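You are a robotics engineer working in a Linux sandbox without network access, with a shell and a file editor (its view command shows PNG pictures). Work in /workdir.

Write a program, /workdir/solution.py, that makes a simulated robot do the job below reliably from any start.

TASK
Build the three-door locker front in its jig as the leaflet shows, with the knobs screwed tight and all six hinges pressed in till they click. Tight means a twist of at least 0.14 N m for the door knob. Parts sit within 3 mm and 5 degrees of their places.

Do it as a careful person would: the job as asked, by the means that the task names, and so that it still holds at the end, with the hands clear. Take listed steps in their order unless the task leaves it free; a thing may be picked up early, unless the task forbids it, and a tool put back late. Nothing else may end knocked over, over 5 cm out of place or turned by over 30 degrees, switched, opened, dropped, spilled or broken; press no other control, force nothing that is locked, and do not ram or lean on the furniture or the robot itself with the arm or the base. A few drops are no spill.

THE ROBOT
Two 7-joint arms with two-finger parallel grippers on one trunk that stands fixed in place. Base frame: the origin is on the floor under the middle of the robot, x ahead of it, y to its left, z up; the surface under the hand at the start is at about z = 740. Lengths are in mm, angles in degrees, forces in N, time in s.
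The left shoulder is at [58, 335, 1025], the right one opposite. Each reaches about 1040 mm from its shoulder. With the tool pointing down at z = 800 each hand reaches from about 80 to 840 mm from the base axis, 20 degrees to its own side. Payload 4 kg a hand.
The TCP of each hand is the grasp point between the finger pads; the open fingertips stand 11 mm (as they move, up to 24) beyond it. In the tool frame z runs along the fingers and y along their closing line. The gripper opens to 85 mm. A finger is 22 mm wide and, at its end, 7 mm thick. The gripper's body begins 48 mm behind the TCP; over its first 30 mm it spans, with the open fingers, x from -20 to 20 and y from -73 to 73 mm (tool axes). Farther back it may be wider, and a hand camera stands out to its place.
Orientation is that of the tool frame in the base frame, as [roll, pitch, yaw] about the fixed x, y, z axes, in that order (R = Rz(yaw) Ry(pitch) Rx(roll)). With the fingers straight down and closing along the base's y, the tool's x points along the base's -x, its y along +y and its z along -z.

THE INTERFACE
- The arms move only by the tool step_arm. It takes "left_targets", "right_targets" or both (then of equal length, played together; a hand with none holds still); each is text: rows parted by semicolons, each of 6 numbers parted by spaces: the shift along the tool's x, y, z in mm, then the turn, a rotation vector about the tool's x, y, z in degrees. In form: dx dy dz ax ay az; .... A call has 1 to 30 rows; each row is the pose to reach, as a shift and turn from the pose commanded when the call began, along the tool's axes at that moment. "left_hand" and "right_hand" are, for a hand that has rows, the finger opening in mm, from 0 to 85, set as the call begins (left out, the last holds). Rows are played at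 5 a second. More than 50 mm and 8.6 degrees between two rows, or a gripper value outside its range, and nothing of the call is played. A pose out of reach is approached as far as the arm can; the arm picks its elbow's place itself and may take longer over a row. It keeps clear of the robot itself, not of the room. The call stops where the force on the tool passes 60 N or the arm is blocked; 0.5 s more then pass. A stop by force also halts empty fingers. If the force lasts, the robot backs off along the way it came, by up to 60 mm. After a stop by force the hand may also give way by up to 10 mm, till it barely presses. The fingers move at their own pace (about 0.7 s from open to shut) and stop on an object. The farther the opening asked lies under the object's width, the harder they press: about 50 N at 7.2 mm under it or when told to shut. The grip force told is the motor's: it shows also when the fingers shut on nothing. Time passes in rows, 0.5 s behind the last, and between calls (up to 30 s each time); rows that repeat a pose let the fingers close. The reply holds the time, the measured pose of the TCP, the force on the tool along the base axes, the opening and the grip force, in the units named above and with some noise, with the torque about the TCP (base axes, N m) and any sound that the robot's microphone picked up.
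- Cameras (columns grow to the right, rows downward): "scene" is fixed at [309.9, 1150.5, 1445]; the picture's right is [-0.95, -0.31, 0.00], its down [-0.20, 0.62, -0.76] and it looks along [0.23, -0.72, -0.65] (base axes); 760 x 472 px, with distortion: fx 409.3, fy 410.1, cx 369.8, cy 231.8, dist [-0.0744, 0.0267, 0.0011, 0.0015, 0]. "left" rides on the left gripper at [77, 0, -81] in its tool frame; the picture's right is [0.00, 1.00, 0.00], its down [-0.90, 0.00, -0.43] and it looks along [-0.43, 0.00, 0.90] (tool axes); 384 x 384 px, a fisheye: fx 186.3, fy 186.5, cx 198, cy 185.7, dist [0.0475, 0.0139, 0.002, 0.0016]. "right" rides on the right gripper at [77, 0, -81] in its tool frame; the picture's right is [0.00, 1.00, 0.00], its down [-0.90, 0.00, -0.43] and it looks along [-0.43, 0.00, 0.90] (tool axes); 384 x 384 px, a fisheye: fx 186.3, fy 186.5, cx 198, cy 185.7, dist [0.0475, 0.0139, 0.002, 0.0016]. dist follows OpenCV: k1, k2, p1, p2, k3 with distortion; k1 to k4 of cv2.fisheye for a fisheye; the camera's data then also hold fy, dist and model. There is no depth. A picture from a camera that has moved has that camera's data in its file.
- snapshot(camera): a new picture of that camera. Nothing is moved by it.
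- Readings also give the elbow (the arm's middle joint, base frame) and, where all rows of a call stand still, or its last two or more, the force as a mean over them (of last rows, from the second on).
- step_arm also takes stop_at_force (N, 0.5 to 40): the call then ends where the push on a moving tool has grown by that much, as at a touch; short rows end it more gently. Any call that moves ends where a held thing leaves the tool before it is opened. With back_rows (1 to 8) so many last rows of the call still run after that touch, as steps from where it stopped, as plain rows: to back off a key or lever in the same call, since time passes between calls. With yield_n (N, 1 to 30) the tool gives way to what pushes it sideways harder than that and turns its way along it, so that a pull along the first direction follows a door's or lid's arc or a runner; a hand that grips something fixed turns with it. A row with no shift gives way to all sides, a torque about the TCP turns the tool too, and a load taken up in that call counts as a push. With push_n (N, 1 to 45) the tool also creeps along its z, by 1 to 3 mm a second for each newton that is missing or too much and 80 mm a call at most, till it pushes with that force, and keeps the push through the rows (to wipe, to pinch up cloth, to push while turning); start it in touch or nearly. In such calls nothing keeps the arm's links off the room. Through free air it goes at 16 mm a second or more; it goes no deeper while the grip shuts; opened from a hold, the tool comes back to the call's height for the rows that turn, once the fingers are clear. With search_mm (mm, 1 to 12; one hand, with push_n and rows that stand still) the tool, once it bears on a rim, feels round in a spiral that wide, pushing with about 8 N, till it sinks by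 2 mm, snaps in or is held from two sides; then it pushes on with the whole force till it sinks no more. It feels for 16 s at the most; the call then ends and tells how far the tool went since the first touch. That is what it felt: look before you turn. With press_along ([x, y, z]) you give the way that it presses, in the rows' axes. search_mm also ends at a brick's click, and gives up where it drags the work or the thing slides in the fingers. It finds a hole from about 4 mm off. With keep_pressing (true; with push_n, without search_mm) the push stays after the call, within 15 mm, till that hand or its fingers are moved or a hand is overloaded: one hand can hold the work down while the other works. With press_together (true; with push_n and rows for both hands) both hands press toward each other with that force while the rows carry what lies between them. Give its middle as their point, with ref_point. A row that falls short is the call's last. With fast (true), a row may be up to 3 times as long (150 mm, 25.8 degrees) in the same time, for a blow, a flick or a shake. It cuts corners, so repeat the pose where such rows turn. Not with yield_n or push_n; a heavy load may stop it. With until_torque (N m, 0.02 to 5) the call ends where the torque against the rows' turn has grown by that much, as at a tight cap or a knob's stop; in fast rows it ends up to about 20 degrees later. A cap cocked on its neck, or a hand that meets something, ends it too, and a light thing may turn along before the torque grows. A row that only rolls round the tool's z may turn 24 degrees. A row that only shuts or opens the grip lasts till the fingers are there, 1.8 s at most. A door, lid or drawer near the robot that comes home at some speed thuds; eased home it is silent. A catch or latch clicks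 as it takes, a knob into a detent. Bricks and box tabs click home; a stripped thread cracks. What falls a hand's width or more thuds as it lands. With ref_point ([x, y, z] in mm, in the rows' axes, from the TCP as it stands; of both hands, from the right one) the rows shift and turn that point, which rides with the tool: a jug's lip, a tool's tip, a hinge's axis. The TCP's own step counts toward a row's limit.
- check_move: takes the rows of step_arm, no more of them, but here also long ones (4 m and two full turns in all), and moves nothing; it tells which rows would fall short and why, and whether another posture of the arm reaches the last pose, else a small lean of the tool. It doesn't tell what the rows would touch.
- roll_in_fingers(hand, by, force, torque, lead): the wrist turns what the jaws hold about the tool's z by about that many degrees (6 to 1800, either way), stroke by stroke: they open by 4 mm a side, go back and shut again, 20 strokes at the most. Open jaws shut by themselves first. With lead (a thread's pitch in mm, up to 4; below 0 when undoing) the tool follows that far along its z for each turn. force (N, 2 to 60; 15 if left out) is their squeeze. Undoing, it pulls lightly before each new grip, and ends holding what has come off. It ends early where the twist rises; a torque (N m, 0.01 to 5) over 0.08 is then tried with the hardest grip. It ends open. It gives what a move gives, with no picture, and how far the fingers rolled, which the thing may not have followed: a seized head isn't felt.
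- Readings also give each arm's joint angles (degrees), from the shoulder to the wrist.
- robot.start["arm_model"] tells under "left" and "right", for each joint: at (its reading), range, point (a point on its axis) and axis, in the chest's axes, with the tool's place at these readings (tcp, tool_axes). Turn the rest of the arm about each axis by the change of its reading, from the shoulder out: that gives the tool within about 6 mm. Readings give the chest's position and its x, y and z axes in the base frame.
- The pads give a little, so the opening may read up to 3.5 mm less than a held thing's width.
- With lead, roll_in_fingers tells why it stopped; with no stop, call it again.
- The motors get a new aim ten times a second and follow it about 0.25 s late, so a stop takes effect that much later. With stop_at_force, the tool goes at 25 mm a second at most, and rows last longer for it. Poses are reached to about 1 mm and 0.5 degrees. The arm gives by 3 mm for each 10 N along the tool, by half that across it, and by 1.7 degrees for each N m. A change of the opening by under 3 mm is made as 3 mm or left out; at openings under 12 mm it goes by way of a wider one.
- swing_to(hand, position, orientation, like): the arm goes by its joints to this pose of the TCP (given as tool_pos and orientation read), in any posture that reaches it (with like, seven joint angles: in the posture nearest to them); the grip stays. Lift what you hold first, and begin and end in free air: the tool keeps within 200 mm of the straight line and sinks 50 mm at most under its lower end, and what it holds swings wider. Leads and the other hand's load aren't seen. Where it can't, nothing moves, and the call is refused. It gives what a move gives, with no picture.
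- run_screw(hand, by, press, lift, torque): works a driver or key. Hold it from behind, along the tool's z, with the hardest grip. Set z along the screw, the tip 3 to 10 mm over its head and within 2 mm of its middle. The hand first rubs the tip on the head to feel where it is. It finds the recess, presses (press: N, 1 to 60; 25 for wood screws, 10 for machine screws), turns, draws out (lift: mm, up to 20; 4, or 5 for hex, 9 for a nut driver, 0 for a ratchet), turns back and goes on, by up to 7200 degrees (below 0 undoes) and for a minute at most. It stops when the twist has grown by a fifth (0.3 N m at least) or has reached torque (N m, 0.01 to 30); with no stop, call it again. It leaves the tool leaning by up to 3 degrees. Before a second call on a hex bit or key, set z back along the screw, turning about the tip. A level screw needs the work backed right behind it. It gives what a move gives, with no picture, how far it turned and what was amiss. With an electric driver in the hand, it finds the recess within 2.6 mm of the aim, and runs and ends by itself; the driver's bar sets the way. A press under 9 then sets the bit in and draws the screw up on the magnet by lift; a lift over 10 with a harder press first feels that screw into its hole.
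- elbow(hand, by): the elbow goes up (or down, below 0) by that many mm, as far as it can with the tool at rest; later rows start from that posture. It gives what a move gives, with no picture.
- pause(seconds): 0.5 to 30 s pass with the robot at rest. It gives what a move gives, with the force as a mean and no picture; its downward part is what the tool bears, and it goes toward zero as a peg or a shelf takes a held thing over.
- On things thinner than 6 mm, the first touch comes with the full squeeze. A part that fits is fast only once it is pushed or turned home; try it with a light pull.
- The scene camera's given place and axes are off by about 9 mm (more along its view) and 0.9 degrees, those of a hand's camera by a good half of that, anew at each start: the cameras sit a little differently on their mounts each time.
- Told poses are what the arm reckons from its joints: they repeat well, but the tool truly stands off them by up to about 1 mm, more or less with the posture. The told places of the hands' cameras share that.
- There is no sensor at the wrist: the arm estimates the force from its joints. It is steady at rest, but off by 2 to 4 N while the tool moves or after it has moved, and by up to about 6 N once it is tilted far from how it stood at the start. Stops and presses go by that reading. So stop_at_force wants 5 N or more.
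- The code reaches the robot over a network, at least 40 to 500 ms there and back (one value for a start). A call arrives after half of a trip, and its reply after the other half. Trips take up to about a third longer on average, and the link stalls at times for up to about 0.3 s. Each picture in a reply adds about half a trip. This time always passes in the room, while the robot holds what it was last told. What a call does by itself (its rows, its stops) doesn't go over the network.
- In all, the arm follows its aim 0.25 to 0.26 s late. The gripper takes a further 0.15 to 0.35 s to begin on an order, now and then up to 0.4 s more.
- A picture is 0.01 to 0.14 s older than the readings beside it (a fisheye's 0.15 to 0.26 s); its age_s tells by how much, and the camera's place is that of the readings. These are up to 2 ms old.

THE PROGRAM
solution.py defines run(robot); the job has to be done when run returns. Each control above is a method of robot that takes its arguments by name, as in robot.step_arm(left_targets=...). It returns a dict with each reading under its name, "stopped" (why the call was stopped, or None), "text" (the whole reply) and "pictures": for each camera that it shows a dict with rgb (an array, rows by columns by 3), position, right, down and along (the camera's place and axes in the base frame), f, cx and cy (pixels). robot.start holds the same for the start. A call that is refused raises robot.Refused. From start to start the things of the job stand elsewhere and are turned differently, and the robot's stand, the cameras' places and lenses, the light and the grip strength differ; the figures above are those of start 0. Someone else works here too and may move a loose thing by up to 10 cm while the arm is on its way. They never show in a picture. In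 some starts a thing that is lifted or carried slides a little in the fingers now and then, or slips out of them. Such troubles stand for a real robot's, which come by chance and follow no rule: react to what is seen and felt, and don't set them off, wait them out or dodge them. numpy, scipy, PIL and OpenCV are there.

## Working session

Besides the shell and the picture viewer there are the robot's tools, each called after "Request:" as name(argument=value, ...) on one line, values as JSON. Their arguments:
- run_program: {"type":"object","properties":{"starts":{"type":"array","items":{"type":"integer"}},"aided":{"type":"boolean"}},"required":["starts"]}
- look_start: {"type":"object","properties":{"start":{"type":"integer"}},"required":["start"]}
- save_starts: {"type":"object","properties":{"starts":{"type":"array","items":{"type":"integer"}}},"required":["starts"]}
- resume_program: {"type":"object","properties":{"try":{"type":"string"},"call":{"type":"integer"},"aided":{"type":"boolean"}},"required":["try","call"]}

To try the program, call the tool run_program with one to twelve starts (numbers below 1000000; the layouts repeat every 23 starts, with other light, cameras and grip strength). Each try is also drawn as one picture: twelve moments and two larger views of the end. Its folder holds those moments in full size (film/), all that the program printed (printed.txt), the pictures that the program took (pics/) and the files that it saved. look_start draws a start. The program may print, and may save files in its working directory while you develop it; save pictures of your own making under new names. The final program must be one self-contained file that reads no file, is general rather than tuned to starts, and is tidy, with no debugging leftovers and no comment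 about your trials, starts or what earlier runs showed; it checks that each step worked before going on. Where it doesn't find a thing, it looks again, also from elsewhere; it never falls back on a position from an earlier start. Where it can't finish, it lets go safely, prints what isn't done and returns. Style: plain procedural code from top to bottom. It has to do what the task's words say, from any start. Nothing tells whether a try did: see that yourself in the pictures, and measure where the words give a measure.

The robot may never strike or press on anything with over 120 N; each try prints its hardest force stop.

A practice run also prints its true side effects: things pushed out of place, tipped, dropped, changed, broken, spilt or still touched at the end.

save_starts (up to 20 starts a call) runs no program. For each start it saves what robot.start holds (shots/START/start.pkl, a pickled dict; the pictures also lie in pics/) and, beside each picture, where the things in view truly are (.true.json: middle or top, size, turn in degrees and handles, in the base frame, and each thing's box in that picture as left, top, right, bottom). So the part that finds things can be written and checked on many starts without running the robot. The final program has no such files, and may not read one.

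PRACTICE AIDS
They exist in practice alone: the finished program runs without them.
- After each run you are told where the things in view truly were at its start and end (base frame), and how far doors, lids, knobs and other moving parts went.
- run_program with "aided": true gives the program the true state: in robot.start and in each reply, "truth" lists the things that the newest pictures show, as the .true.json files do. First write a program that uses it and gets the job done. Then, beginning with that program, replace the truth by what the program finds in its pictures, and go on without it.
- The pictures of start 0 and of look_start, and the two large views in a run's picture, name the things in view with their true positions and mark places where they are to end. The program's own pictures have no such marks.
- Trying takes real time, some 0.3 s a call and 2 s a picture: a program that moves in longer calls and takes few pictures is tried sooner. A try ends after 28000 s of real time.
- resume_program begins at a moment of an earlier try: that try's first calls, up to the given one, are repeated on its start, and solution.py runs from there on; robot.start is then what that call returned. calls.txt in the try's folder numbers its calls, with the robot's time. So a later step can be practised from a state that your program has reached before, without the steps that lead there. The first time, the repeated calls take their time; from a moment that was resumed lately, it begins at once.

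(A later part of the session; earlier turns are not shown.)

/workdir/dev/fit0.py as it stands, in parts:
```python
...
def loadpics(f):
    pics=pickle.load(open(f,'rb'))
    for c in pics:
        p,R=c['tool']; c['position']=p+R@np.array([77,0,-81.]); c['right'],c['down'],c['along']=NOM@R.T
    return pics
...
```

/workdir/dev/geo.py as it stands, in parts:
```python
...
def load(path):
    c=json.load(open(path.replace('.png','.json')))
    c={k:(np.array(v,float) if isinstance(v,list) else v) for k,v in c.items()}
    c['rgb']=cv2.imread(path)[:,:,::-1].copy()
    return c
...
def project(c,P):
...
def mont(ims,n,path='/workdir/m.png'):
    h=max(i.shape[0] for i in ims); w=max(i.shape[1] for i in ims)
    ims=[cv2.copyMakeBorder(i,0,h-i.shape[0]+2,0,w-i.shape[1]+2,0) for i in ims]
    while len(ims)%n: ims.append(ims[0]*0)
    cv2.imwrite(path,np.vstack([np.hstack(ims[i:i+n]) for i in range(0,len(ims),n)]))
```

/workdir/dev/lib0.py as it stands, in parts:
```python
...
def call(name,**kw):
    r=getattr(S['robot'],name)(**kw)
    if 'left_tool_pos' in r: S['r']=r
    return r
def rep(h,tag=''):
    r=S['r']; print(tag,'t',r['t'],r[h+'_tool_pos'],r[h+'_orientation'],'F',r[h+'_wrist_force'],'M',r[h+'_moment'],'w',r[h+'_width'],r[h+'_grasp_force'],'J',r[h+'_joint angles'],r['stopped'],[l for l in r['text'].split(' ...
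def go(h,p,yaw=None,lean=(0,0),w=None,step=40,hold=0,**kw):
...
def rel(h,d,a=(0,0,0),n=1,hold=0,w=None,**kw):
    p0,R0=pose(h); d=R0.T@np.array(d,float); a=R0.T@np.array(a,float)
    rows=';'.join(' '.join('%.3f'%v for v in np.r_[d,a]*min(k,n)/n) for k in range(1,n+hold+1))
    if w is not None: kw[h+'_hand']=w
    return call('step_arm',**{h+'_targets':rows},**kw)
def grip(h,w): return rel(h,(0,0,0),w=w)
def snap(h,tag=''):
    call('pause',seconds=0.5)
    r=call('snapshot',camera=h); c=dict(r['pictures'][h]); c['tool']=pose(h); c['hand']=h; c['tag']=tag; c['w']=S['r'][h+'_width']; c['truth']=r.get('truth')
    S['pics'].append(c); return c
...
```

View /workdir/m.png

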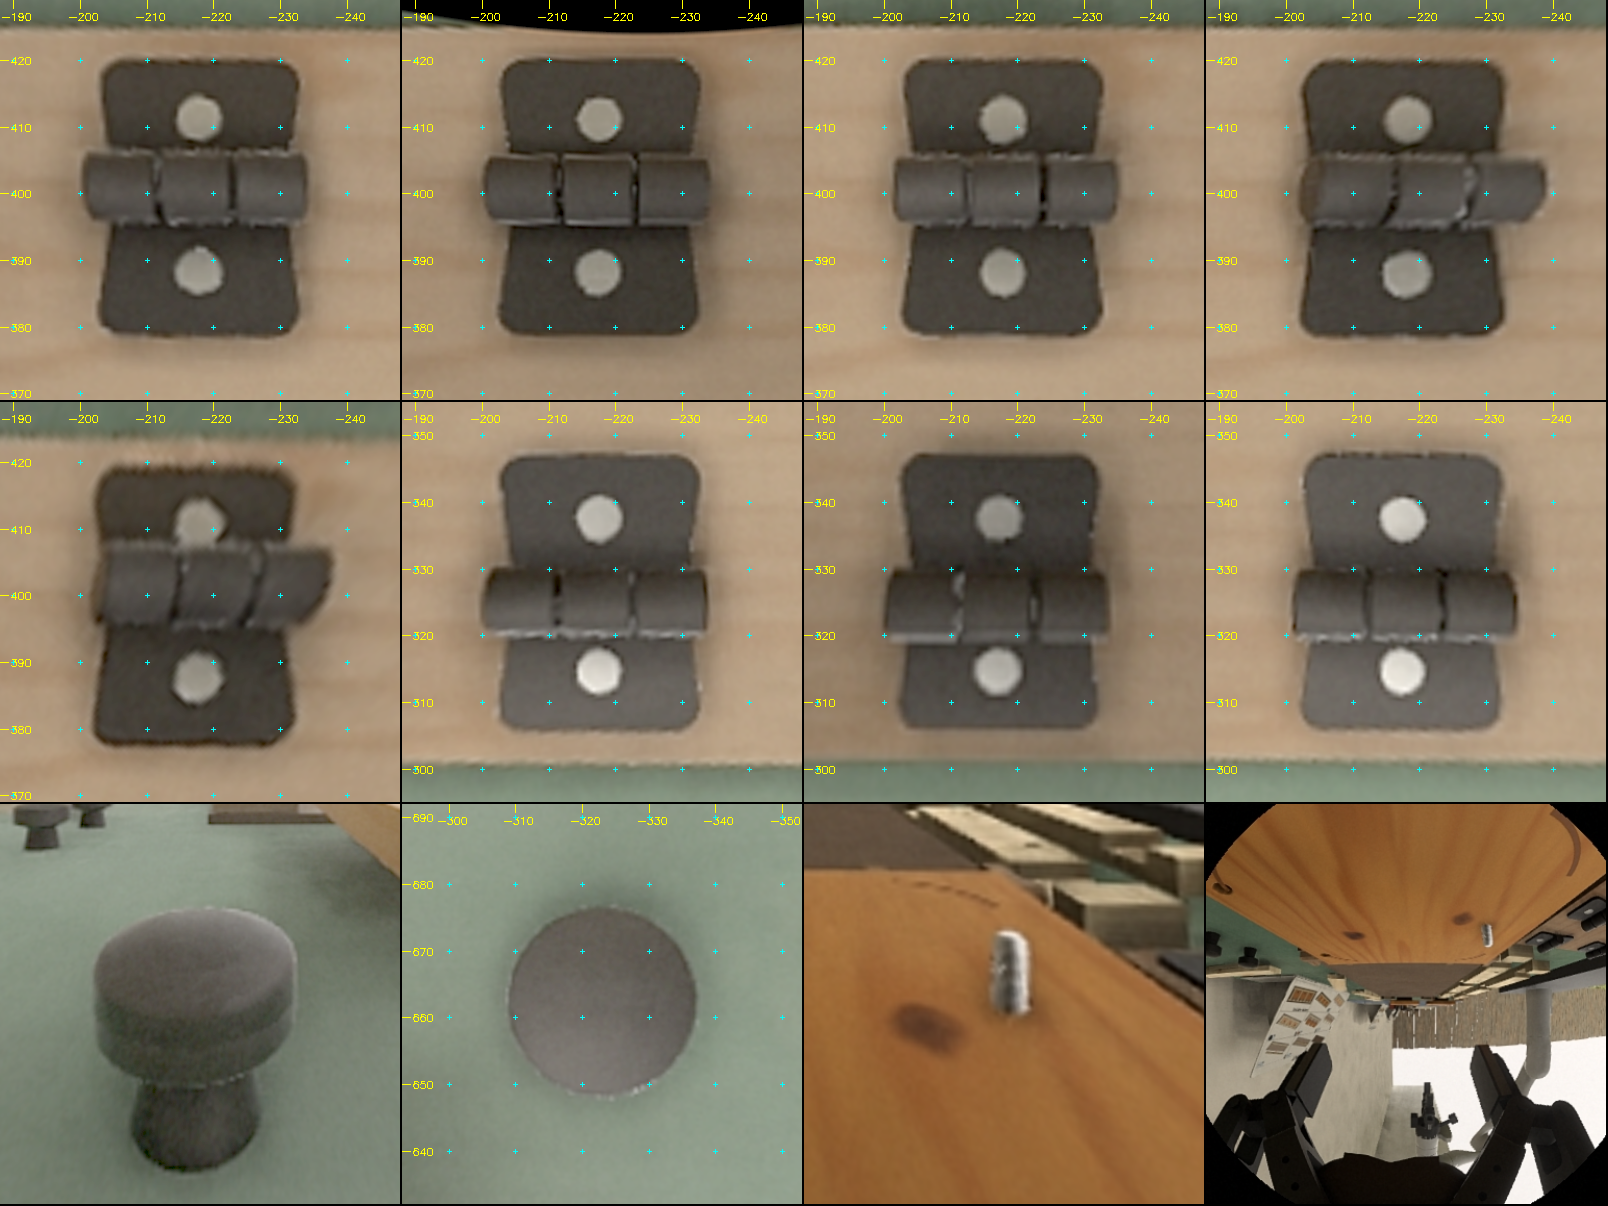

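View /workdir/m2.png

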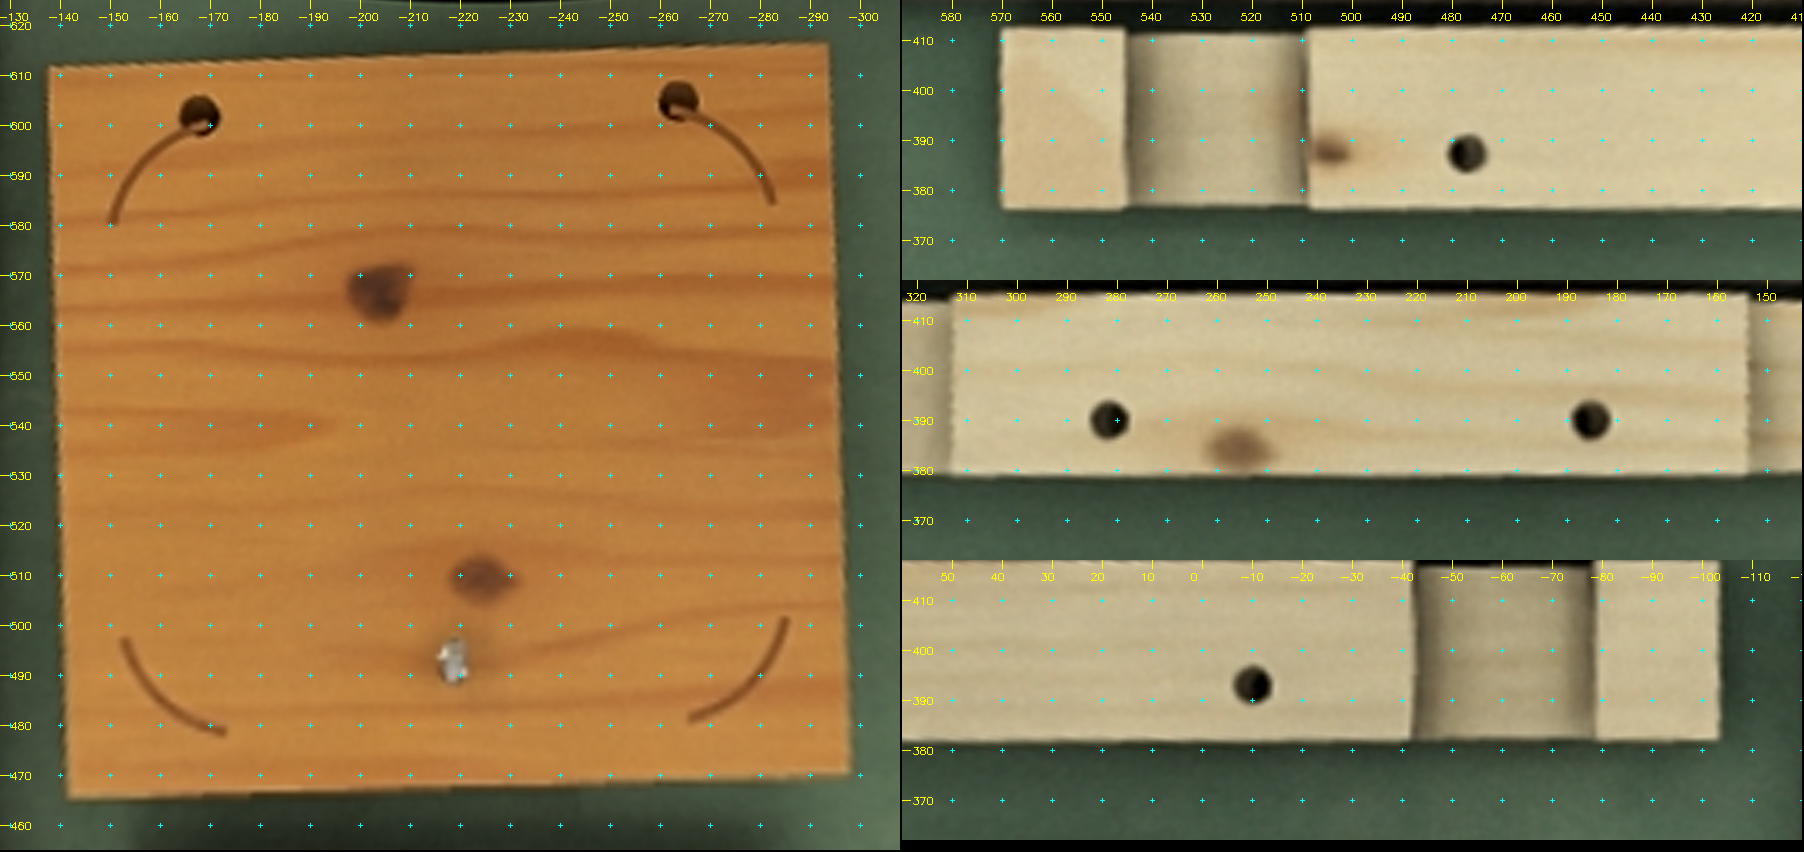

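```bash
cd /workdir; cat > dev/e2.py <<'E'
def tr(name):
    r=call('snapshot',camera='right')
    print([(t['centre'],t['yaw'],t['tilt']) for t in r['truth'] if name in t['name']])
def touch(h,d,f=6):
    rel(h,(0,0,-d),n=int(d),stop_at_force=f); rep(h,'touch')
def main():
    h='right'
    go(h,[495.6,-219.3,900],-88,w=24)
    go(h,[495.6,-219.3,810],step=25); touch(h,12); rel(h,(0,0,1.5)); rep(h)
    grip(h,0); rep(h,'grip'); snap(h)
    rel(h,(0,0,30),n=6); rep(h,'lift'); c=snap(h); print([(t['centre'],t['yaw'],t['tilt']) for t in c['truth'] if 'door' in t['name']])
    rel(h,(0,-60,30),n=3);rel(h,(0,60,-30),n=3); c=snap(h); print([(t['centre'],t['yaw'],t['tilt']) for t in c['truth'] if 'door' in t['name']])
    call('snapshot',camera='scene')
    rel(h,(0,0,-25),n=3); touch(h,12); grip(h,30); rel(h,(0,0,50),n=2)
    # hinge
    go(h,[399.6,-217.7,850],-180,w=46); go(h,[399.6,-217.7,783],step=25); touch(h,12); rel(h,(0,0,3)); rep(h)
    grip(h,26); rep(h,'grip'); rel(h,(0,0,20),n=6); rep(h,'lift'); snap(h)
    go(h,[399.6,-350,800]); snap(h); touch(h,30); grip(h,46); rel(h,(0,0,30),n=2); c=snap(h); print([(t['centre'],t['yaw'],t['tilt']) for t in c['truth'] if 'hinge' in t['name']])
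    # knob
    go(h,[662.8,-323,850],-180,w=46); go(h,[662.8,-323,773],step=25); grip(h,24); rep(h,'grip'); rel(h,(0,0,70),n=4); snap(h)
    go(h,[495.6,-219.3,835]); snap(h)
    touch(h,20); snap(h)
    r=call('step_arm',right_targets='0 0 0 0 0 0;0 0 0 0 0 0',push_n=10,search_mm=4); rep(h,'search')
    r=call('roll_in_fingers',hand=h,by=1800,lead=1.0,torque=0.2); rep(h,'roll'); print(r['text'])
    c=snap(h); print([(t['centre'],t['yaw'],t['tilt']) for t in c['truth'] if 'door' in t['name']])
E
cat dev/lib0.py dev/e2.py > solution.py
```

```text
(no output)
```

Request:
run_program(starts=[0,23], aided=true)

```text
start 0: the program ran to its end; ended at 148 s after 51 calls; force stops 0; side effects: none; picture: runs/008_start0/film.png
truly, at the start (base frame, mm): plain rail middle [321.0, 298.0, 749.0], turned -90.0 degrees; drilled rail middle [397.0, 233.0, 749.0], turned -90.0 degrees; stile middle [732.0, 708.0, 749.0], turned -174.0 degrees; stile middle [711.0, 468.0, 749.0], turned 10.0 degrees; stile middle [720.0, 168.0, 749.0], turned -18.0 degrees; stile middle [886.0, -20.0, 749.0], turned 89.0 degrees; locker door middle [380.0, 738.0, 777.0], turned -88.0 degrees; locker door middle [570.0, 738.0, 777.0], turned -93.0 degrees; locker door middle [540.0, -218.0, 777.0], turned -88.0 degrees; door knob middle [766.0, -160.0, 753.0], turned -52.0 degrees; door knob middle [762.0, -97.0, 753.0], turned -121.0 degrees; door knob middle [662.0, -323.0, 753.0], turned -86.0 degrees; knock-in hinge middle [325.0, -156.0, 755.0], turned -90.0 degrees; knock-in hinge middle [325.0, -218.0, 755.0], turned -90.0 degrees; knock-in hinge middle [325.0, -280.0, 755.0], turned -90.0 degrees; knock-in hinge middle [399.0, -156.0, 755.0], turned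 -90.0 degrees
truly, at the end (base frame, mm): plain rail middle [321.0, 298.0, 749.0], turned -90.0 degrees; drilled rail middle [397.0, 233.0, 749.0], turned -90.0 degrees; stile middle [732.0, 708.0, 749.0], turned -174.0 degrees; stile middle [711.0, 468.0, 749.0], turned 10.0 degrees; stile middle [720.0, 168.0, 749.0], turned -18.0 degrees; stile middle [886.0, -20.0, 749.0], turned 89.0 degrees; locker door middle [380.0, 738.0, 777.0], turned -88.0 degrees; locker door middle [570.0, 738.0, 777.0], turned -93.0 degrees; locker door middle [486.0, -264.0, 776.0], turned 169.0 degrees; door knob middle [766.0, -160.0, 753.0], turned -52.0 degrees; door knob middle [762.0, -97.0, 753.0], turned -121.0 degrees; door knob middle [494.0, -219.0, 796.0], turned 75.0 degrees; knock-in hinge middle [325.0, -156.0, 755.0], turned -90.0 degrees; knock-in hinge middle [325.0, -218.0, 755.0], turned -90.0 degrees; knock-in hinge middle [325.0, -280.0, 755.0], turned -90.0 degrees; knock-in hinge middle [399.0, -156.0, 755.0], turned -90.0 degrees
the tool changed by as much as was asked; the commanded pose now lies on the row's line, as far along as the tool got ["stopped in row 29 (right hand): the force on the tool changed by as much as was asked; the commanded pose now lies on the row's line, as far along as the tool got"]
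[([325.0, -156.0, 755.0], -90.0, 0), ([325.0, -218.0, 755.0], -90.0, 0), ([325.0, -280.0, 755.0], -90.0, 0), ([399.0, -156.0, 755.0], -90.0, 0)]
grip t 54.0 [662.2, -322.9, 773.3] [180.0, -0.1, 0.1] F [0.4, 0.8, 0.6] M [0.03, 0.06, -0.03] w 29.4 29.1 J [-1.4, 55.4, -3.9, 70.0, 3.9, 54.7, -3.0] None []
touch t 64.4 [495.3, -219.9, 818.3] [180.0, -0.1, 0.1] F [1.1, 0.8, -0.1] M [0.02, 0.28, 0.0] w 29.4 28.9 J [11.4, 35.7, -4.0, 103.8, 3.6, 40.5, -17.2] stopped in row 20 (right hand): the force on the tool changed by as much as was asked; the commanded pose now lies on the row's line, as far along as the tool got ["stopped in row 20 (right hand): the force on the tool changed by as much as was asked; the commanded pose now lies on the row's line, as far along as the tool got"]
search t 82.8 [495.3, -218.7, 817.3] [179.8, 0.1, 0.6] F [-1.9, -3.1, 9.3] M [-0.08, 0.34, 0.12] w 29.4 29.1 J [11.8, 36.0, -3.7, 103.6, 3.7, 40.7, -16.9] None ['the right tool went since the first touch: [0.0, 0.9, -1.1]']
roll t 147.0 [495.1, -219.3, 816.6] [179.8, 0.7, 160.0] F [1.0, 1.0, 0.7] M [0.01, 0.21, 0.01] w 43.5 0.1 J [48.1, 45.1, 53.5, 106.1, -45.7, 52.4, -173.0] None ['fingers rolled: 920.0', 'strokes: 6']
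t: 147.0
left_tool_pos: [480.2, 255.2, 1059.0]
left_orientation: [179.9, -0.1, -179.8]
left_wrist_force: [0.7, -1.5, -0.2]
left_mean force: [0.77, -1.54, -0.3]
left_moment: [0.22, 0.19, 0.0]
left_width: 85.1
left_grasp_force: 0.0
left_joint angles: [-27.3, 26.0, -58.1, 83.2, 22.1, 83.0, 149.0]
left_elbow: [216.0, 419.9, 1405.1]
right_tool_pos: [495.1, -219.3, 816.6]
right_orientation: [179.8, 0.7, 160.0]
right_wrist_force: [1.0, 1.0, 0.7]
right_mean force: [1.01, 1.05, 0.68]
right_moment: [0.01, 0.21, 0.01]
right_width: 43.5
right_grasp_force: 0.1
right_joint angles: [48.1, 45.1, 53.5, 106.1, -45.7, 52.4, -173.0]
right_elbow: [267.1, -110.8, 1318.0]
chest position: [-0.2, -0.1, 1024.8]
chest axes: [[1.0, 0.0, 0.0], [0.0, 1.0, 0.0], [0.0, 0.0, 1.0]]
fingers rolled: 920.0
strokes: 6
[([380.0, 738.0, 777.0], -88.0, 0), ([570.0, 738.0, 777.0], -93.0, 0), ([486.0, -264.0, 776.0], 169.0, 0), ([766.0, -160.0, 753.0], -52.0, 0), ([762.0, -97.0, 753.0], -121.0, 0), ([494.0, -219.0, 796.0], 75.0, 0)]

start 23: the program ran to its end; ended at 141 s after 51 calls; force stops 0; side effects: none; picture: runs/008_start23/film.png
truly, at the start (base frame, mm): plain rail middle [321.0, 298.0, 749.0], turned -90.0 degrees; drilled rail middle [397.0, 233.0, 749.0], turned -90.0 degrees; stile middle [732.0, 708.0, 749.0], turned -174.0 degrees; stile middle [711.0, 468.0, 749.0], turned 10.0 degrees; stile middle [720.0, 168.0, 749.0], turned -18.0 degrees; stile middle [886.0, -20.0, 749.0], turned 89.0 degrees; locker door middle [380.0, 738.0, 777.0], turned -88.0 degrees; locker door middle [570.0, 738.0, 777.0], turned -93.0 degrees; locker door middle [540.0, -218.0, 777.0], turned -88.0 degrees; door knob middle [766.0, -160.0, 753.0], turned -52.0 degrees; door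 knob middle [762.0, -97.0, 753.0], turned -121.0 degrees; door knob middle [662.0, -323.0, 753.0], turned -86.0 degrees; knock-in hinge middle [325.0, -156.0, 755.0], turned -90.0 degrees; knock-in hinge middle [325.0, -218.0, 755.0], turned -90.0 degrees; knock-in hinge middle [325.0, -280.0, 755.0], turned -90.0 degrees; knock-in hinge middle [399.0, -156.0, 755.0], turned -90.0 degrees
truly, at the end (base frame, mm): plain rail middle [321.0, 298.0, 749.0], turned -90.0 degrees; drilled rail middle [397.0, 233.0, 749.0], turned -90.0 degrees; stile middle [732.0, 708.0, 749.0], turned -174.0 degrees; stile middle [711.0, 468.0, 749.0], turned 10.0 degrees; stile middle [720.0, 168.0, 749.0], turned -18.0 degrees; stile middle [886.0, -20.0, 749.0], turned 89.0 degrees; locker door middle [380.0, 738.0, 777.0], turned -88.0 degrees; locker door middle [570.0, 738.0, 777.0], turned -93.0 degrees; locker door middle [487.0, -266.0, 777.0], turned 168.0 degrees; door knob middle [766.0, -160.0, 753.0], turned -52.0 degrees; door knob middle [762.0, -97.0, 753.0], turned -121.0 degrees; door knob middle [496.0, -221.0, 796.0], turned 76.0 degrees; knock-in hinge middle [325.0, -156.0, 755.0], turned -90.0 degrees; knock-in hinge middle [325.0, -218.0, 755.0], turned -90.0 degrees; knock-in hinge middle [325.0, -280.0, 755.0], turned -90.0 degrees; knock-in hinge middle [399.0, -156.0, 755.0], turned -90.0 degrees
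, as far along as the tool got"]
[([325.0, -156.0, 755.0], -90.0, 0), ([325.0, -218.0, 755.0], -90.0, 0), ([325.0, -280.0, 755.0], -90.0, 0), ([399.0, -156.0, 755.0], -90.0, 0)]
grip t 59.1 [662.7, -323.3, 772.9] [-179.7, -0.3, -0.4] F [0.7, 0.6, 0.2] M [-0.1, -0.02, 0.12] w 29.5 23.0 J [3.0, 55.1, 5.3, 70.5, -5.7, 54.4, 3.0] None []
touch t 69.1 [495.4, -219.1, 824.0] [-180.0, 0.0, 0.1] F [2.6, 0.9, 1.5] M [-0.31, 0.28, 0.23] w 29.5 22.8 J [17.5, 34.9, 5.1, 103.8, -4.4, 41.4, -9.9] stopped in row 14 (right hand): the force on the tool changed by as much as was asked; the commanded pose now lies on the row's line, as far along as the tool got ["stopped in row 14 (right hand): the force on the tool changed by as much as was asked; the commanded pose now lies on the row's line, as far along as the tool got"]
search t 74.4 [495.7, -220.5, 818.0] [-180.0, 0.1, 0.1] F [2.0, 1.3, 0.9] M [-0.4, 0.19, 0.17] w 29.5 22.6 J [17.3, 35.6, 5.0, 103.9, -4.4, 40.7, -9.8] stopped in row 2 (right hand): it sank and bears again, or is held from two sides; the commanded pose is now the measured one ['the right tool went since the first touch: [0.5, -1.4, -6.1]', 'stopped in row 2 (right hand): it sank and bears again, or is held from two sides; the commanded pose is now the measured one']
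roll t 139.4 [495.1, -220.9, 817.1] [179.1, -0.1, 160.2] F [-0.6, 0.1, 1.0] M [0.04, 0.01, 0.13] w 43.6 0.1 J [47.6, 45.5, 54.5, 105.9, -47.1, 54.1, -170.8] None ['fingers rolled: 920.0', 'strokes: 6']
t: 139.4
left_tool_pos: [538.8, 320.2, 1003.9]
left_orientation: [-180.0, 0.0, -180.0]
left_wrist_force: [0.3, 0.6, 0.9]
left_mean force: [0.29, 0.71, 0.89]
left_moment: [0.08, -0.15, 0.07]
left_width: 85.1
left_grasp_force: 0.0
left_joint angles: [-25.4, 31.6, -44.2, 80.9, 22.1, 76.3, 160.3]
left_elbow: [253.2, 430.1, 1384.9]
right_tool_pos: [495.1, -220.9, 817.1]
right_orientation: [179.1, -0.1, 160.2]
right_wrist_force: [-0.6, 0.1, 1.0]
right_mean force: [-0.59, 0.18, 1.07]
right_moment: [0.04, 0.01, 0.13]
right_width: 43.6
right_grasp_force: 0.1
right_joint angles: [47.6, 45.5, 54.5, 105.9, -47.1, 54.1, -170.8]
right_elbow: [271.0, -110.9, 1316.0]
chest position: [-0.0, -0.2, 1024.9]
chest axes: [[1.0, 0.0, 0.0], [0.0, 1.0, 0.0], [0.0, 0.0, 1.0]]
fingers rolled: 920.0
strokes: 6
[([380.0, 738.0, 777.0], -88.0, 0), ([570.0, 738.0, 777.0], -93.0, 0), ([487.0, -266.0, 777.0], 168.0, 0), ([766.0, -160.0, 753.0], -52.0, 0), ([762.0, -97.0, 753.0], -121.0, 0), ([496.0, -221.0, 796.0], 76.0, 0)]
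```

```bash
cd /workdir; ls -la --time-style=full-iso runs/ | tail -3; cut -c1-460 runs/008*/printed.txt | sed 's/ J \[[^]]*\]//' | grep -v -E '^(left|right_|chest)'
```

```text
drwxr-xr-x 4 agent agent 4096 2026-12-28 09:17:07.722477184 +0000 007_start0
drwxr-xr-x 4 agent agent 4096 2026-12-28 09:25:57.758499540 +0000 008_start0
drwxr-xr-x 4 agent agent 4096 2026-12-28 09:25:45.982499043 +0000 008_start23
touch t 7.4 [496.5, -218.7, 804.1] [179.8, 0.0, 92.1] F [0.5, 0.1, 0.6] M [0.17, 0.08, -0.02] w 24.0 0.1 stopped in row 11 (right hand): the force on the tool changed by as much as was asked; the commanded pose now lies on the row's line, as far along as the tool got ["stopped in row 11 (right hand): the force on the tool changed by as much as was asked; the commanded pose now lies on the row's line, as far al
 t 8.2 [495.9, -219.1, 805.0] [179.8, 0.0, 92.1] F [0.0, 0.6, 0.5] M [0.1, 0.04, -0.02] w 24.0 0.0 None []
grip t 9.6 [495.8, -219.1, 805.0] [179.8, 0.0, 92.1] F [0.0, 0.7, 0.3] M [0.03, 0.04, -0.03] w 4.5 46.8 None []
lift t 12.6 [496.0, -219.0, 835.4] [179.9, 0.0, 92.1] F [0.1, 1.3, -2.0] M [-0.07, 0.07, 0.09] w 4.5 46.6 None []
[([380.0, 738.0, 777.0], -88.0, 0), ([570.0, 738.0, 777.0], -93.0, 0), ([541.0, -218.0, 806.0], -88.0, 1), ([766.0, -160.0, 753.0], -52.0, 0), ([762.0, -97.0, 753.0], -121.0, 0), ([662.0, -323.0, 753.0], -86.0, 0)]
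[([380.0, 738.0, 777.0], -88.0, 0), ([570.0, 738.0, 777.0], -93.0, 0), ([541.0, -218.0, 806.0], -88.0, 1), ([766.0, -160.0, 753.0], -52.0, 0), ([762.0, -97.0, 753.0], -121.0, 0), ([662.0, -323.0, 753.0], -86.0, 0)]
touch t 21.3 [495.9, -218.7, 805.2] [179.8, 0.0, 92.1] F [1.1, 1.6, 0.2] M [-0.27, 0.25, 0.03] w 4.5 47.2 stopped in row 9 (right hand): the force on the tool changed by as much as was asked; the commanded pose now lies on the row's line, as far along as the tool got ["stopped in row 9 (right hand): the force on the tool changed by as much as was asked; the commanded pose now lies on the row's line, as far alo
touch t 30.9 [398.9, -216.8, 776.0] [179.7, 0.3, 0.0] F [0.2, 1.0, 1.7] M [-0.13, 0.07, 0.19] w 46.1 0.0 stopped in row 11 (right hand): the force on the tool changed by as much as was asked; the commanded pose now lies on the row's line, as far along as the tool got ["stopped in row 11 (right hand): the force on the tool changed by as much as was asked; the commanded pose now lies on the row's line, as far alo
 t 31.7 [399.9, -217.7, 779.1] [179.7, 0.3, -0.1] F [-0.3, 1.1, 0.6] M [-0.04, 0.0, 0.06] w 46.1 0.0 None []
grip t 33.6 [399.6, -217.8, 779.3] [179.7, 0.2, -0.1] F [-0.5, 1.5, 0.5] M [-0.12, 0.02, 0.13] w 32.0 29.3 None []
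lift t 35.4 [399.4, -217.9, 798.3] [179.7, 0.2, -0.1] F [-0.6, 0.4, -0.2] M [0.05, -0.04, 0.0] w 32.0 29.5 None []
touch t 45.8 [400.4, -349.3, 774.2] [180.0, -0.1, 0.1] F [0.2, 0.7, 1.5] M [-0.02, 0.08, 0.03] w 32.0 29.8 stopped in row 29 (right hand): the force on the tool changed by as much as was asked; the commanded pose now lies on the row's line, as far along as the tool got ["stopped in row 29 (right hand): the force on the tool changed by as much as was asked; the commanded pose now lies on the row's line, as far al
[([325.0, -156.0, 755.0], -90.0, 0), ([325.0, -218.0, 755.0], -90.0, 0), ([325.0, -280.0, 755.0], -90.0, 0), ([399.0, -156.0, 755.0], -90.0, 0)]
grip t 54.0 [662.2, -322.9, 773.3] [180.0, -0.1, 0.1] F [0.4, 0.8, 0.6] M [0.03, 0.06, -0.03] w 29.4 29.1 None []
touch t 64.4 [495.3, -219.9, 818.3] [180.0, -0.1, 0.1] F [1.1, 0.8, -0.1] M [0.02, 0.28, 0.0] w 29.4 28.9 stopped in row 20 (right hand): the force on the tool changed by as much as was asked; the commanded pose now lies on the row's line, as far along as the tool got ["stopped in row 20 (right hand): the force on the tool changed by as much as was asked; the commanded pose now lies on the row's line, as far al
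search t 82.8 [495.3, -218.7, 817.3] [179.8, 0.1, 0.6] F [-1.9, -3.1, 9.3] M [-0.08, 0.34, 0.12] w 29.4 29.1 None ['the right tool went since the first touch: [0.0, 0.9, -1.1]']
roll t 147.0 [495.1, -219.3, 816.6] [179.8, 0.7, 160.0] F [1.0, 1.0, 0.7] M [0.01, 0.21, 0.01] w 43.5 0.1 None ['fingers rolled: 920.0', 'strokes: 6']
t: 147.0
fingers rolled: 920.0
strokes: 6
[([380.0, 738.0, 777.0], -88.0, 0), ([570.0, 738.0, 777.0], -93.0, 0), ([486.0, -264.0, 776.0], 169.0, 0), ([766.0, -160.0, 753.0], -52.0, 0), ([762.0, -97.0, 753.0], -121.0, 0), ([494.0, -219.0, 796.0], 75.0, 0)]
touch t 7.5 [496.8, -219.4, 803.7] [-180.0, -0.1, 91.7] F [0.4, 1.4, 1.0] M [-0.12, 0.1, 0.1] w 24.5 0.0 stopped in row 11 (right hand): the force on the tool changed by as much as was asked; the commanded pose now lies on the row's line, as far along as the tool got ["stopped in row 11 (right hand): the force on the tool changed by as much as was asked; the commanded pose now lies on the row's line, as far alo
 t 8.5 [496.2, -219.3, 804.7] [-180.0, -0.1, 91.7] F [0.7, 1.7, 0.9] M [-0.19, 0.12, 0.06] w 24.5 0.1 None []
grip t 10.0 [495.9, -219.2, 804.7] [179.9, 0.3, 91.8] F [-0.4, 2.1, 0.5] M [-0.17, 0.03, 0.1] w 4.3 43.6 None []
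lift t 13.5 [495.7, -219.8, 835.8] [179.9, 0.3, 91.7] F [0.9, 1.2, -1.2] M [-0.22, 0.23, 0.02] w 4.3 44.5 None []
[([380.0, 738.0, 777.0], -88.0, 0), ([570.0, 738.0, 777.0], -93.0, 0), ([542.0, -218.0, 807.0], -88.0, 0), ([766.0, -160.0, 753.0], -52.0, 0), ([762.0, -97.0, 753.0], -121.0, 0), ([662.0, -323.0, 753.0], -86.0, 0)]
[([380.0, 738.0, 777.0], -88.0, 0), ([570.0, 738.0, 777.0], -93.0, 0), ([543.0, -218.0, 806.0], -88.0, 1), ([766.0, -160.0, 753.0], -52.0, 0), ([762.0, -97.0, 753.0], -121.0, 0), ([662.0, -323.0, 753.0], -86.0, 0)]
touch t 23.5 [496.8, -219.4, 804.7] [179.7, 0.1, 91.8] F [-0.5, 1.3, 1.3] M [-0.26, -0.11, 0.18] w 4.3 44.1 stopped in row 9 (right hand): the force on the tool changed by as much as was asked; the commanded pose now lies on the row's line, as far along as the tool got ["stopped in row 9 (right hand): the force on the tool changed by as much as was asked; the commanded pose now lies on the row's line, as far al
touch t 33.6 [399.4, -217.7, 775.6] [-179.9, 0.2, 0.0] F [-0.2, -0.5, 0.6] M [0.07, -0.04, 0.13] w 46.1 0.1 stopped in row 11 (right hand): the force on the tool changed by as much as was asked; the commanded pose now lies on the row's line, as far along as the tool got ["stopped in row 11 (right hand): the force on the tool changed by as much as was asked; the commanded pose now lies on the row's line, as far a
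 t 34.6 [399.2, -218.0, 778.3] [-179.9, 0.2, 0.0] F [0.0, 0.3, -0.4] M [0.0, -0.01, 0.06] w 46.1 0.1 None []
grip t 36.1 [399.4, -217.9, 778.4] [-179.9, 0.2, 0.0] F [0.2, -0.1, -0.6] M [0.02, 0.04, 0.05] w 32.0 27.4 None []
lift t 38.0 [399.7, -218.0, 798.8] [-179.9, 0.1, 0.1] F [0.2, 1.8, -1.2] M [-0.24, 0.1, 0.01] w 32.0 27.5 None []
touch t 49.5 [400.3, -349.5, 773.5] [179.6, 0.0, 0.2] F [0.7, -0.9, 1.6] M [0.15, 0.14, 0.2] w 32.0 27.5 stopped in row 30 (right hand): the force on the tool changed by as much as was asked; the commanded pose now lies on the row's line, as far along as the tool got ["stopped in row 30 (right hand): the force on the tool changed by as much as was asked; the commanded pose now lies on the row's line, as far along 
[([325.0, -156.0, 755.0], -90.0, 0), ([325.0, -218.0, 755.0], -90.0, 0), ([325.0, -280.0, 755.0], -90.0, 0), ([399.0, -156.0, 755.0], -90.0, 0)]
grip t 59.1 [662.7, -323.3, 772.9] [-179.7, -0.3, -0.4] F [0.7, 0.6, 0.2] M [-0.1, -0.02, 0.12] w 29.5 23.0 None []
touch t 69.1 [495.4, -219.1, 824.0] [-180.0, 0.0, 0.1] F [2.6, 0.9, 1.5] M [-0.31, 0.28, 0.23] w 29.5 22.8 stopped in row 14 (right hand): the force on the tool changed by as much as was asked; the commanded pose now lies on the row's line, as far along as the tool got ["stopped in row 14 (right hand): the force on the tool changed by as much as was asked; the commanded pose now lies on the row's line, as far al
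search t 74.4 [495.7, -220.5, 818.0] [-180.0, 0.1, 0.1] F [2.0, 1.3, 0.9] M [-0.4, 0.19, 0.17] w 29.5 22.6 stopped in row 2 (right hand): it sank and bears again, or is held from two sides; the commanded pose is now the measured one ['the right tool went since the first touch: [0.5, -1.4, -6.1]', 'stopped in row 2 (right hand): it sank and bears again, or is held from two sides; the commanded pose is now the mea
roll t 139.4 [495.1, -220.9, 817.1] [179.1, -0.1, 160.2] F [-0.6, 0.1, 1.0] M [0.04, 0.01, 0.13] w 43.6 0.1 None ['fingers rolled: 920.0', 'strokes: 6']
t: 139.4
fingers rolled: 920.0
strokes: 6
[([380.0, 738.0, 777.0], -88.0, 0), ([570.0, 738.0, 777.0], -93.0, 0), ([487.0, -266.0, 777.0], 168.0, 0), ([766.0, -160.0, 753.0], -52.0, 0), ([762.0, -97.0, 753.0], -121.0, 0), ([496.0, -221.0, 796.0], 76.0, 0)]
```

```bash
cd /workdir/dev; python3 - <<'E'
from fit0 import *
pics=loadpics('/workdir/runs/008_start0/pics.pkl')+loadpics('/workdir/runs/008_start23/pics.pkl')[5:6]+loadpics('/workdir/runs/008_start23/pics.pkl')[8:]
ims=[cv2.resize((255*(c['rgb'][40:300,70:330,::-1]/255.)**0.7).astype(np.uint8),None,fx=1.6,fy=1.6,interpolation=cv2.INTER_CUBIC) for c in pics]
mont(ims[:12],4)
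E
ls ../runs/008_start0/film
```

```text
00_0s.png
01_7s.png
02_18s.png
03_23s.png
04_28s.png
05_34s.png
06_46s.png
07_51s.png
08_57s.png
09_64s.png
10_147s.png
11_148s.png
```

View /workdir/m.png

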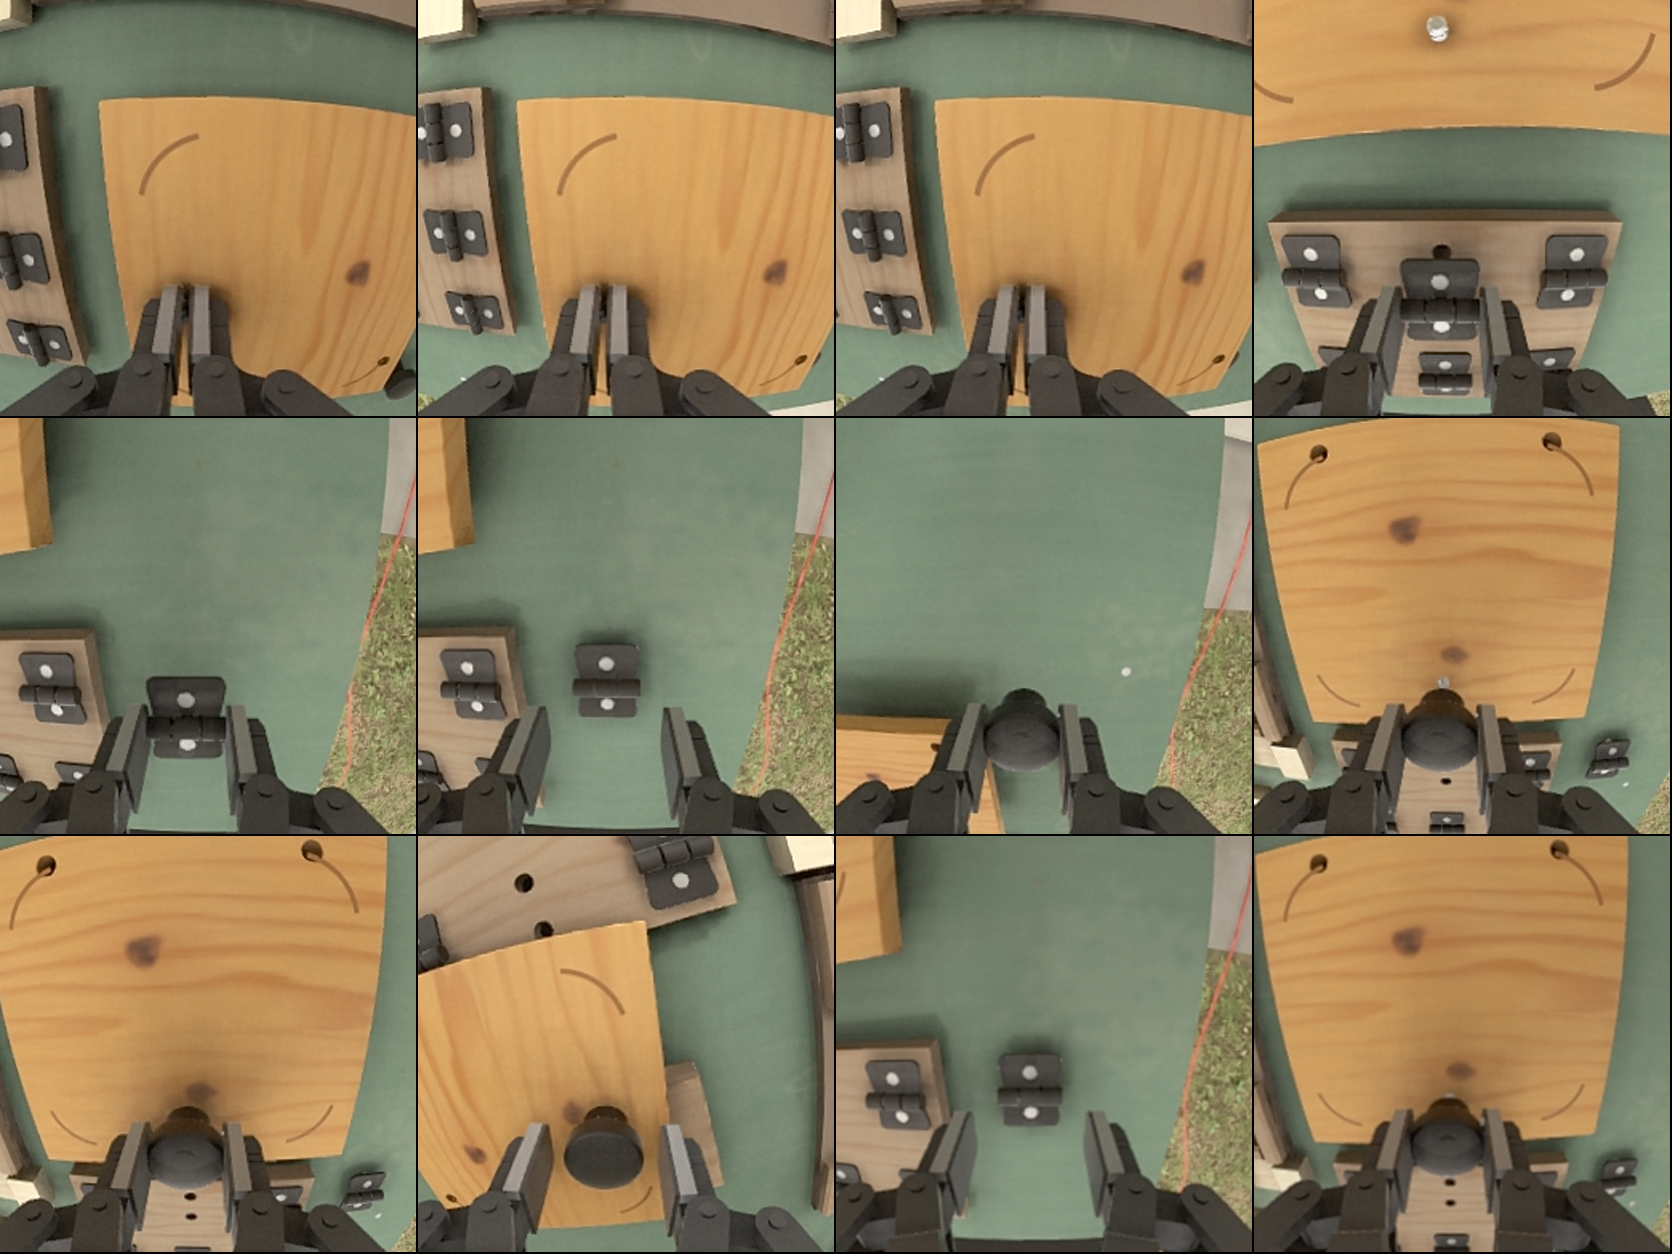

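View /workdir/runs/008_start0/film.png

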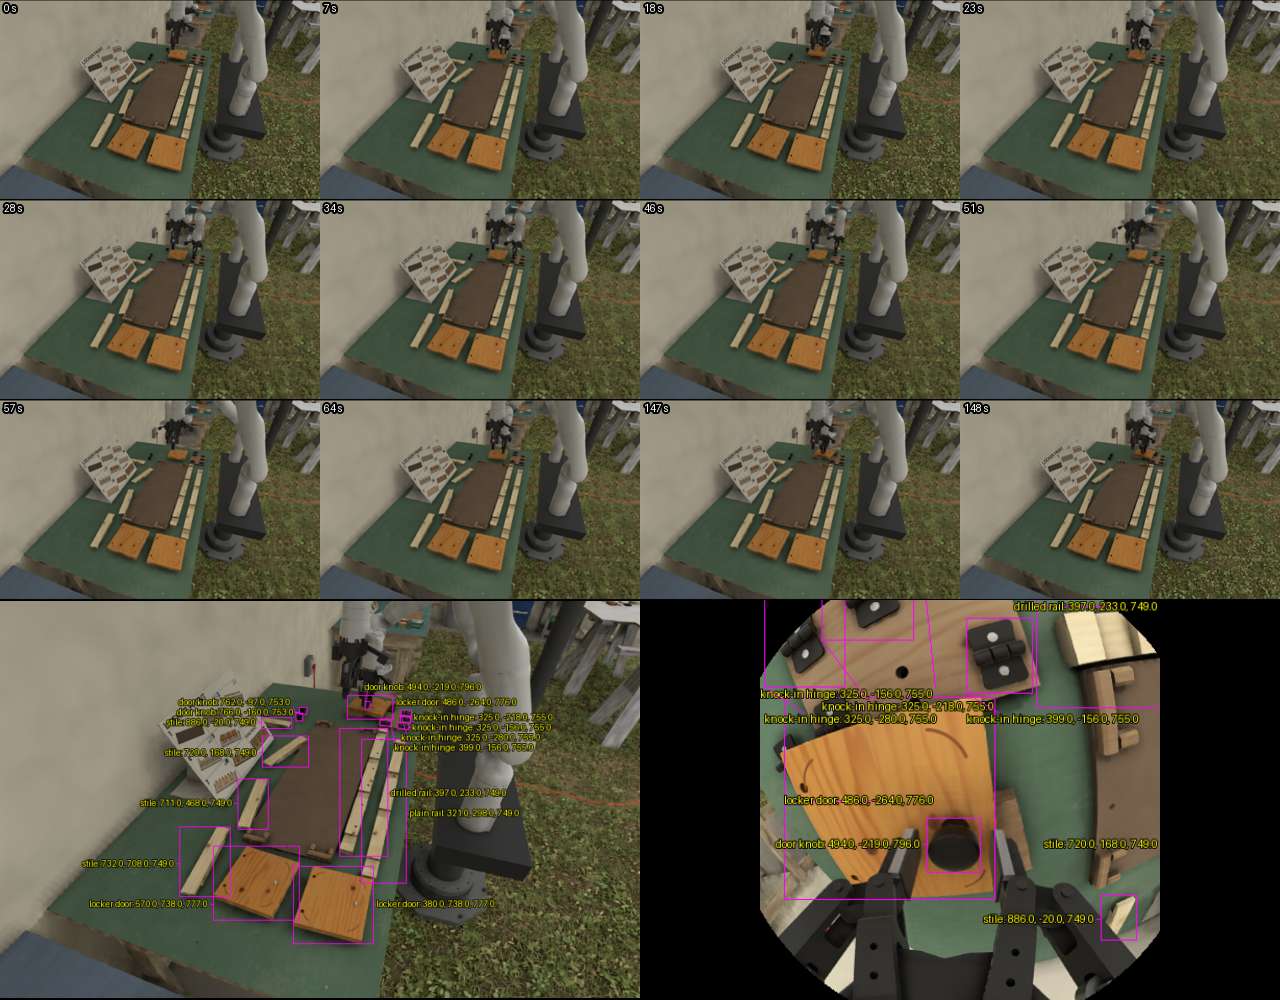

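Request:
save_starts(starts=[100,101,102,103,104,105,106,107,108,109,110,111,112,113,114,115,116,117,118,119])

```text
shots/100: start.pkl, pics/000_scene.true.json, pics/000_right.true.json, pics/000_left.true.json
shots/101: start.pkl, pics/000_scene.true.json, pics/000_right.true.json, pics/000_left.true.json
shots/102: start.pkl, pics/000_scene.true.json, pics/000_right.true.json, pics/000_left.true.json
shots/103: start.pkl, pics/000_scene.true.json, pics/000_right.true.json, pics/000_left.true.json
shots/104: start.pkl, pics/000_scene.true.json, pics/000_right.true.json, pics/000_left.true.json
shots/105: start.pkl, pics/000_scene.true.json, pics/000_right.true.json, pics/000_left.true.json
shots/106: start.pkl, pics/000_scene.true.json, pics/000_right.true.json, pics/000_left.true.json
shots/107: start.pkl, pics/000_scene.true.json, pics/000_right.true.json, pics/000_left.true.json
shots/108: start.pkl, pics/000_scene.true.json, pics/000_right.true.json, pics/000_left.true.json
shots/109: start.pkl, pics/000_scene.true.json, pics/000_right.true.json, pics/000_left.true.json
shots/110: start.pkl, pics/000_scene.true.json, pics/000_right.true.json, pics/000_left.true.json
shots/111: start.pkl, pics/000_scene.true.json, pics/000_right.true.json, pics/000_left.true.json
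shots/112: start.pkl, pics/000_scene.true.json, pics/000_right.true.json, pics/000_left.true.json
shots/113: start.pkl, pics/000_scene.true.json, pics/000_right.true.json, pics/000_left.true.json
shots/114: start.pkl, pics/000_scene.true.json, pics/000_right.true.json, pics/000_left.true.json
shots/115: start.pkl, pics/000_scene.true.json, pics/000_right.true.json, pics/000_left.true.json
shots/116: start.pkl, pics/000_scene.true.json, pics/000_right.true.json, pics/000_left.true.json
shots/117: start.pkl, pics/000_scene.true.json, pics/000_right.true.json, pics/000_left.true.json
shots/118: start.pkl, pics/000_scene.true.json, pics/000_right.true.json, pics/000_left.true.json
shots/119: start.pkl, pics/000_scene.true.json, pics/000_right.true.json, pics/000_left.true.json
```

```bash
cd /workdir/dev; cat > col.py <<'E'
from fit0 import *
import glob,os
import matplotlib
E
python3 -c "import matplotlib" ; python3 - <<'E'
from fit0 import *
import glob,os
D={}
for d in sorted(glob.glob('/workdir/shots/*')):
    st=pickle.load(open(d+'/start.pkl','rb')); T={}
    for c in ['scene','left','right']:
        for t in json.load(open(f'{d}/pics/000_{c}.true.json'))['things']: T[(t['name'],tuple(t['centre']))]=t
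    hx=min(t['centre'][0] for t in T.values() if 'hinge' in t['name']); hy=max(t['centre'][1] for t in T.values() if 'hinge' in t['name'])
    jx,jy=hx+225,hy+416
    for h in ('left','right'):
        c=st['pictures'][h]
        def samp(name,P):
            P=np.array(P,float); g=np.array([[a,b,0] for a in (-6,0,6) for b in (-6,0,6)]); uv=project(c,P+g)
            if uv[:,1].min()<10 or uv[:,1].max()>215 or np.hypot(*(uv-[c['cx'],c['cy']]).T).max()>170: return
            v=np.median(c['rgb'][uv[:,1].round().astype(int),uv[:,0].round().astype(int)],0); D.setdefault(name,[]).append(v)
        samp('jig',[jx,jy,752]);samp('jig',[jx,jy-280,752]); samp('table',[jx-100,jy-620,740]); samp('table',[jx+190,jy-270,740]) if 0 else 0
        samp('tray',[hx+37,hy-31,754])
        for t in T.values():
            if 'door' in t['name'] and 'knob' not in t['name']: samp('door',t['centre'])
            if 'plain' in t['name']: samp('pine',np.array(t['centre'])+[0,0,9])
for k,v in D.items():
    v=np.array(v,float); l=np.log(v+1)
    f=np.c_[v.mean(1),l[:,0]-l[:,1],l[:,1]-l[:,2]]
    print(k,len(v)); print(np.percentile(f,[0,5,50,95,100],axis=0).T)
ims=[]
for s in [100,101,102,103,104,105,106,107,108,109,110,111]:
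    st=pickle.load(open(f'/workdir/shots/{s}/start.pkl','rb'))
    ims+=[st['pictures'][h]['rgb'][:300,:,::-1] for h in ('left','right')]
mont(ims,4)
E
```

```text
jig 161
[[ 62.33  72.33  94.67 122.33 151.67]
 [  0.12   0.14   0.2    0.25   0.28]
 [  0.1    0.13   0.2    0.27   0.31]]
pine 39
[[152.   172.27 210.   249.5  255.  ]
 [  0.     0.     0.06   0.13   0.14]
 [  0.     0.07   0.17   0.24   0.28]]
table 49
[[ 76.67  85.93 107.67 130.4  132.  ]
 [ -0.24  -0.23  -0.16  -0.11  -0.1 ]
 [  0.11   0.13   0.2    0.25   0.28]]
tray 53
[[ 88.67 101.87 124.   148.93 155.67]
 [  0.14   0.16   0.22   0.28   0.3 ]
 [  0.17   0.2    0.27   0.33   0.35]]
door 73
[[ 98.67 110.13 133.67 164.33 186.  ]
 [  0.26   0.31   0.37   0.43   0.44]
 [  0.56   0.58   0.67   0.73   0.79]]Traceback (most recent call last):
  File "<string>", line 1, in <module>
    import matplotlib
ModuleNotFoundError: No module named 'matplotlib'
```

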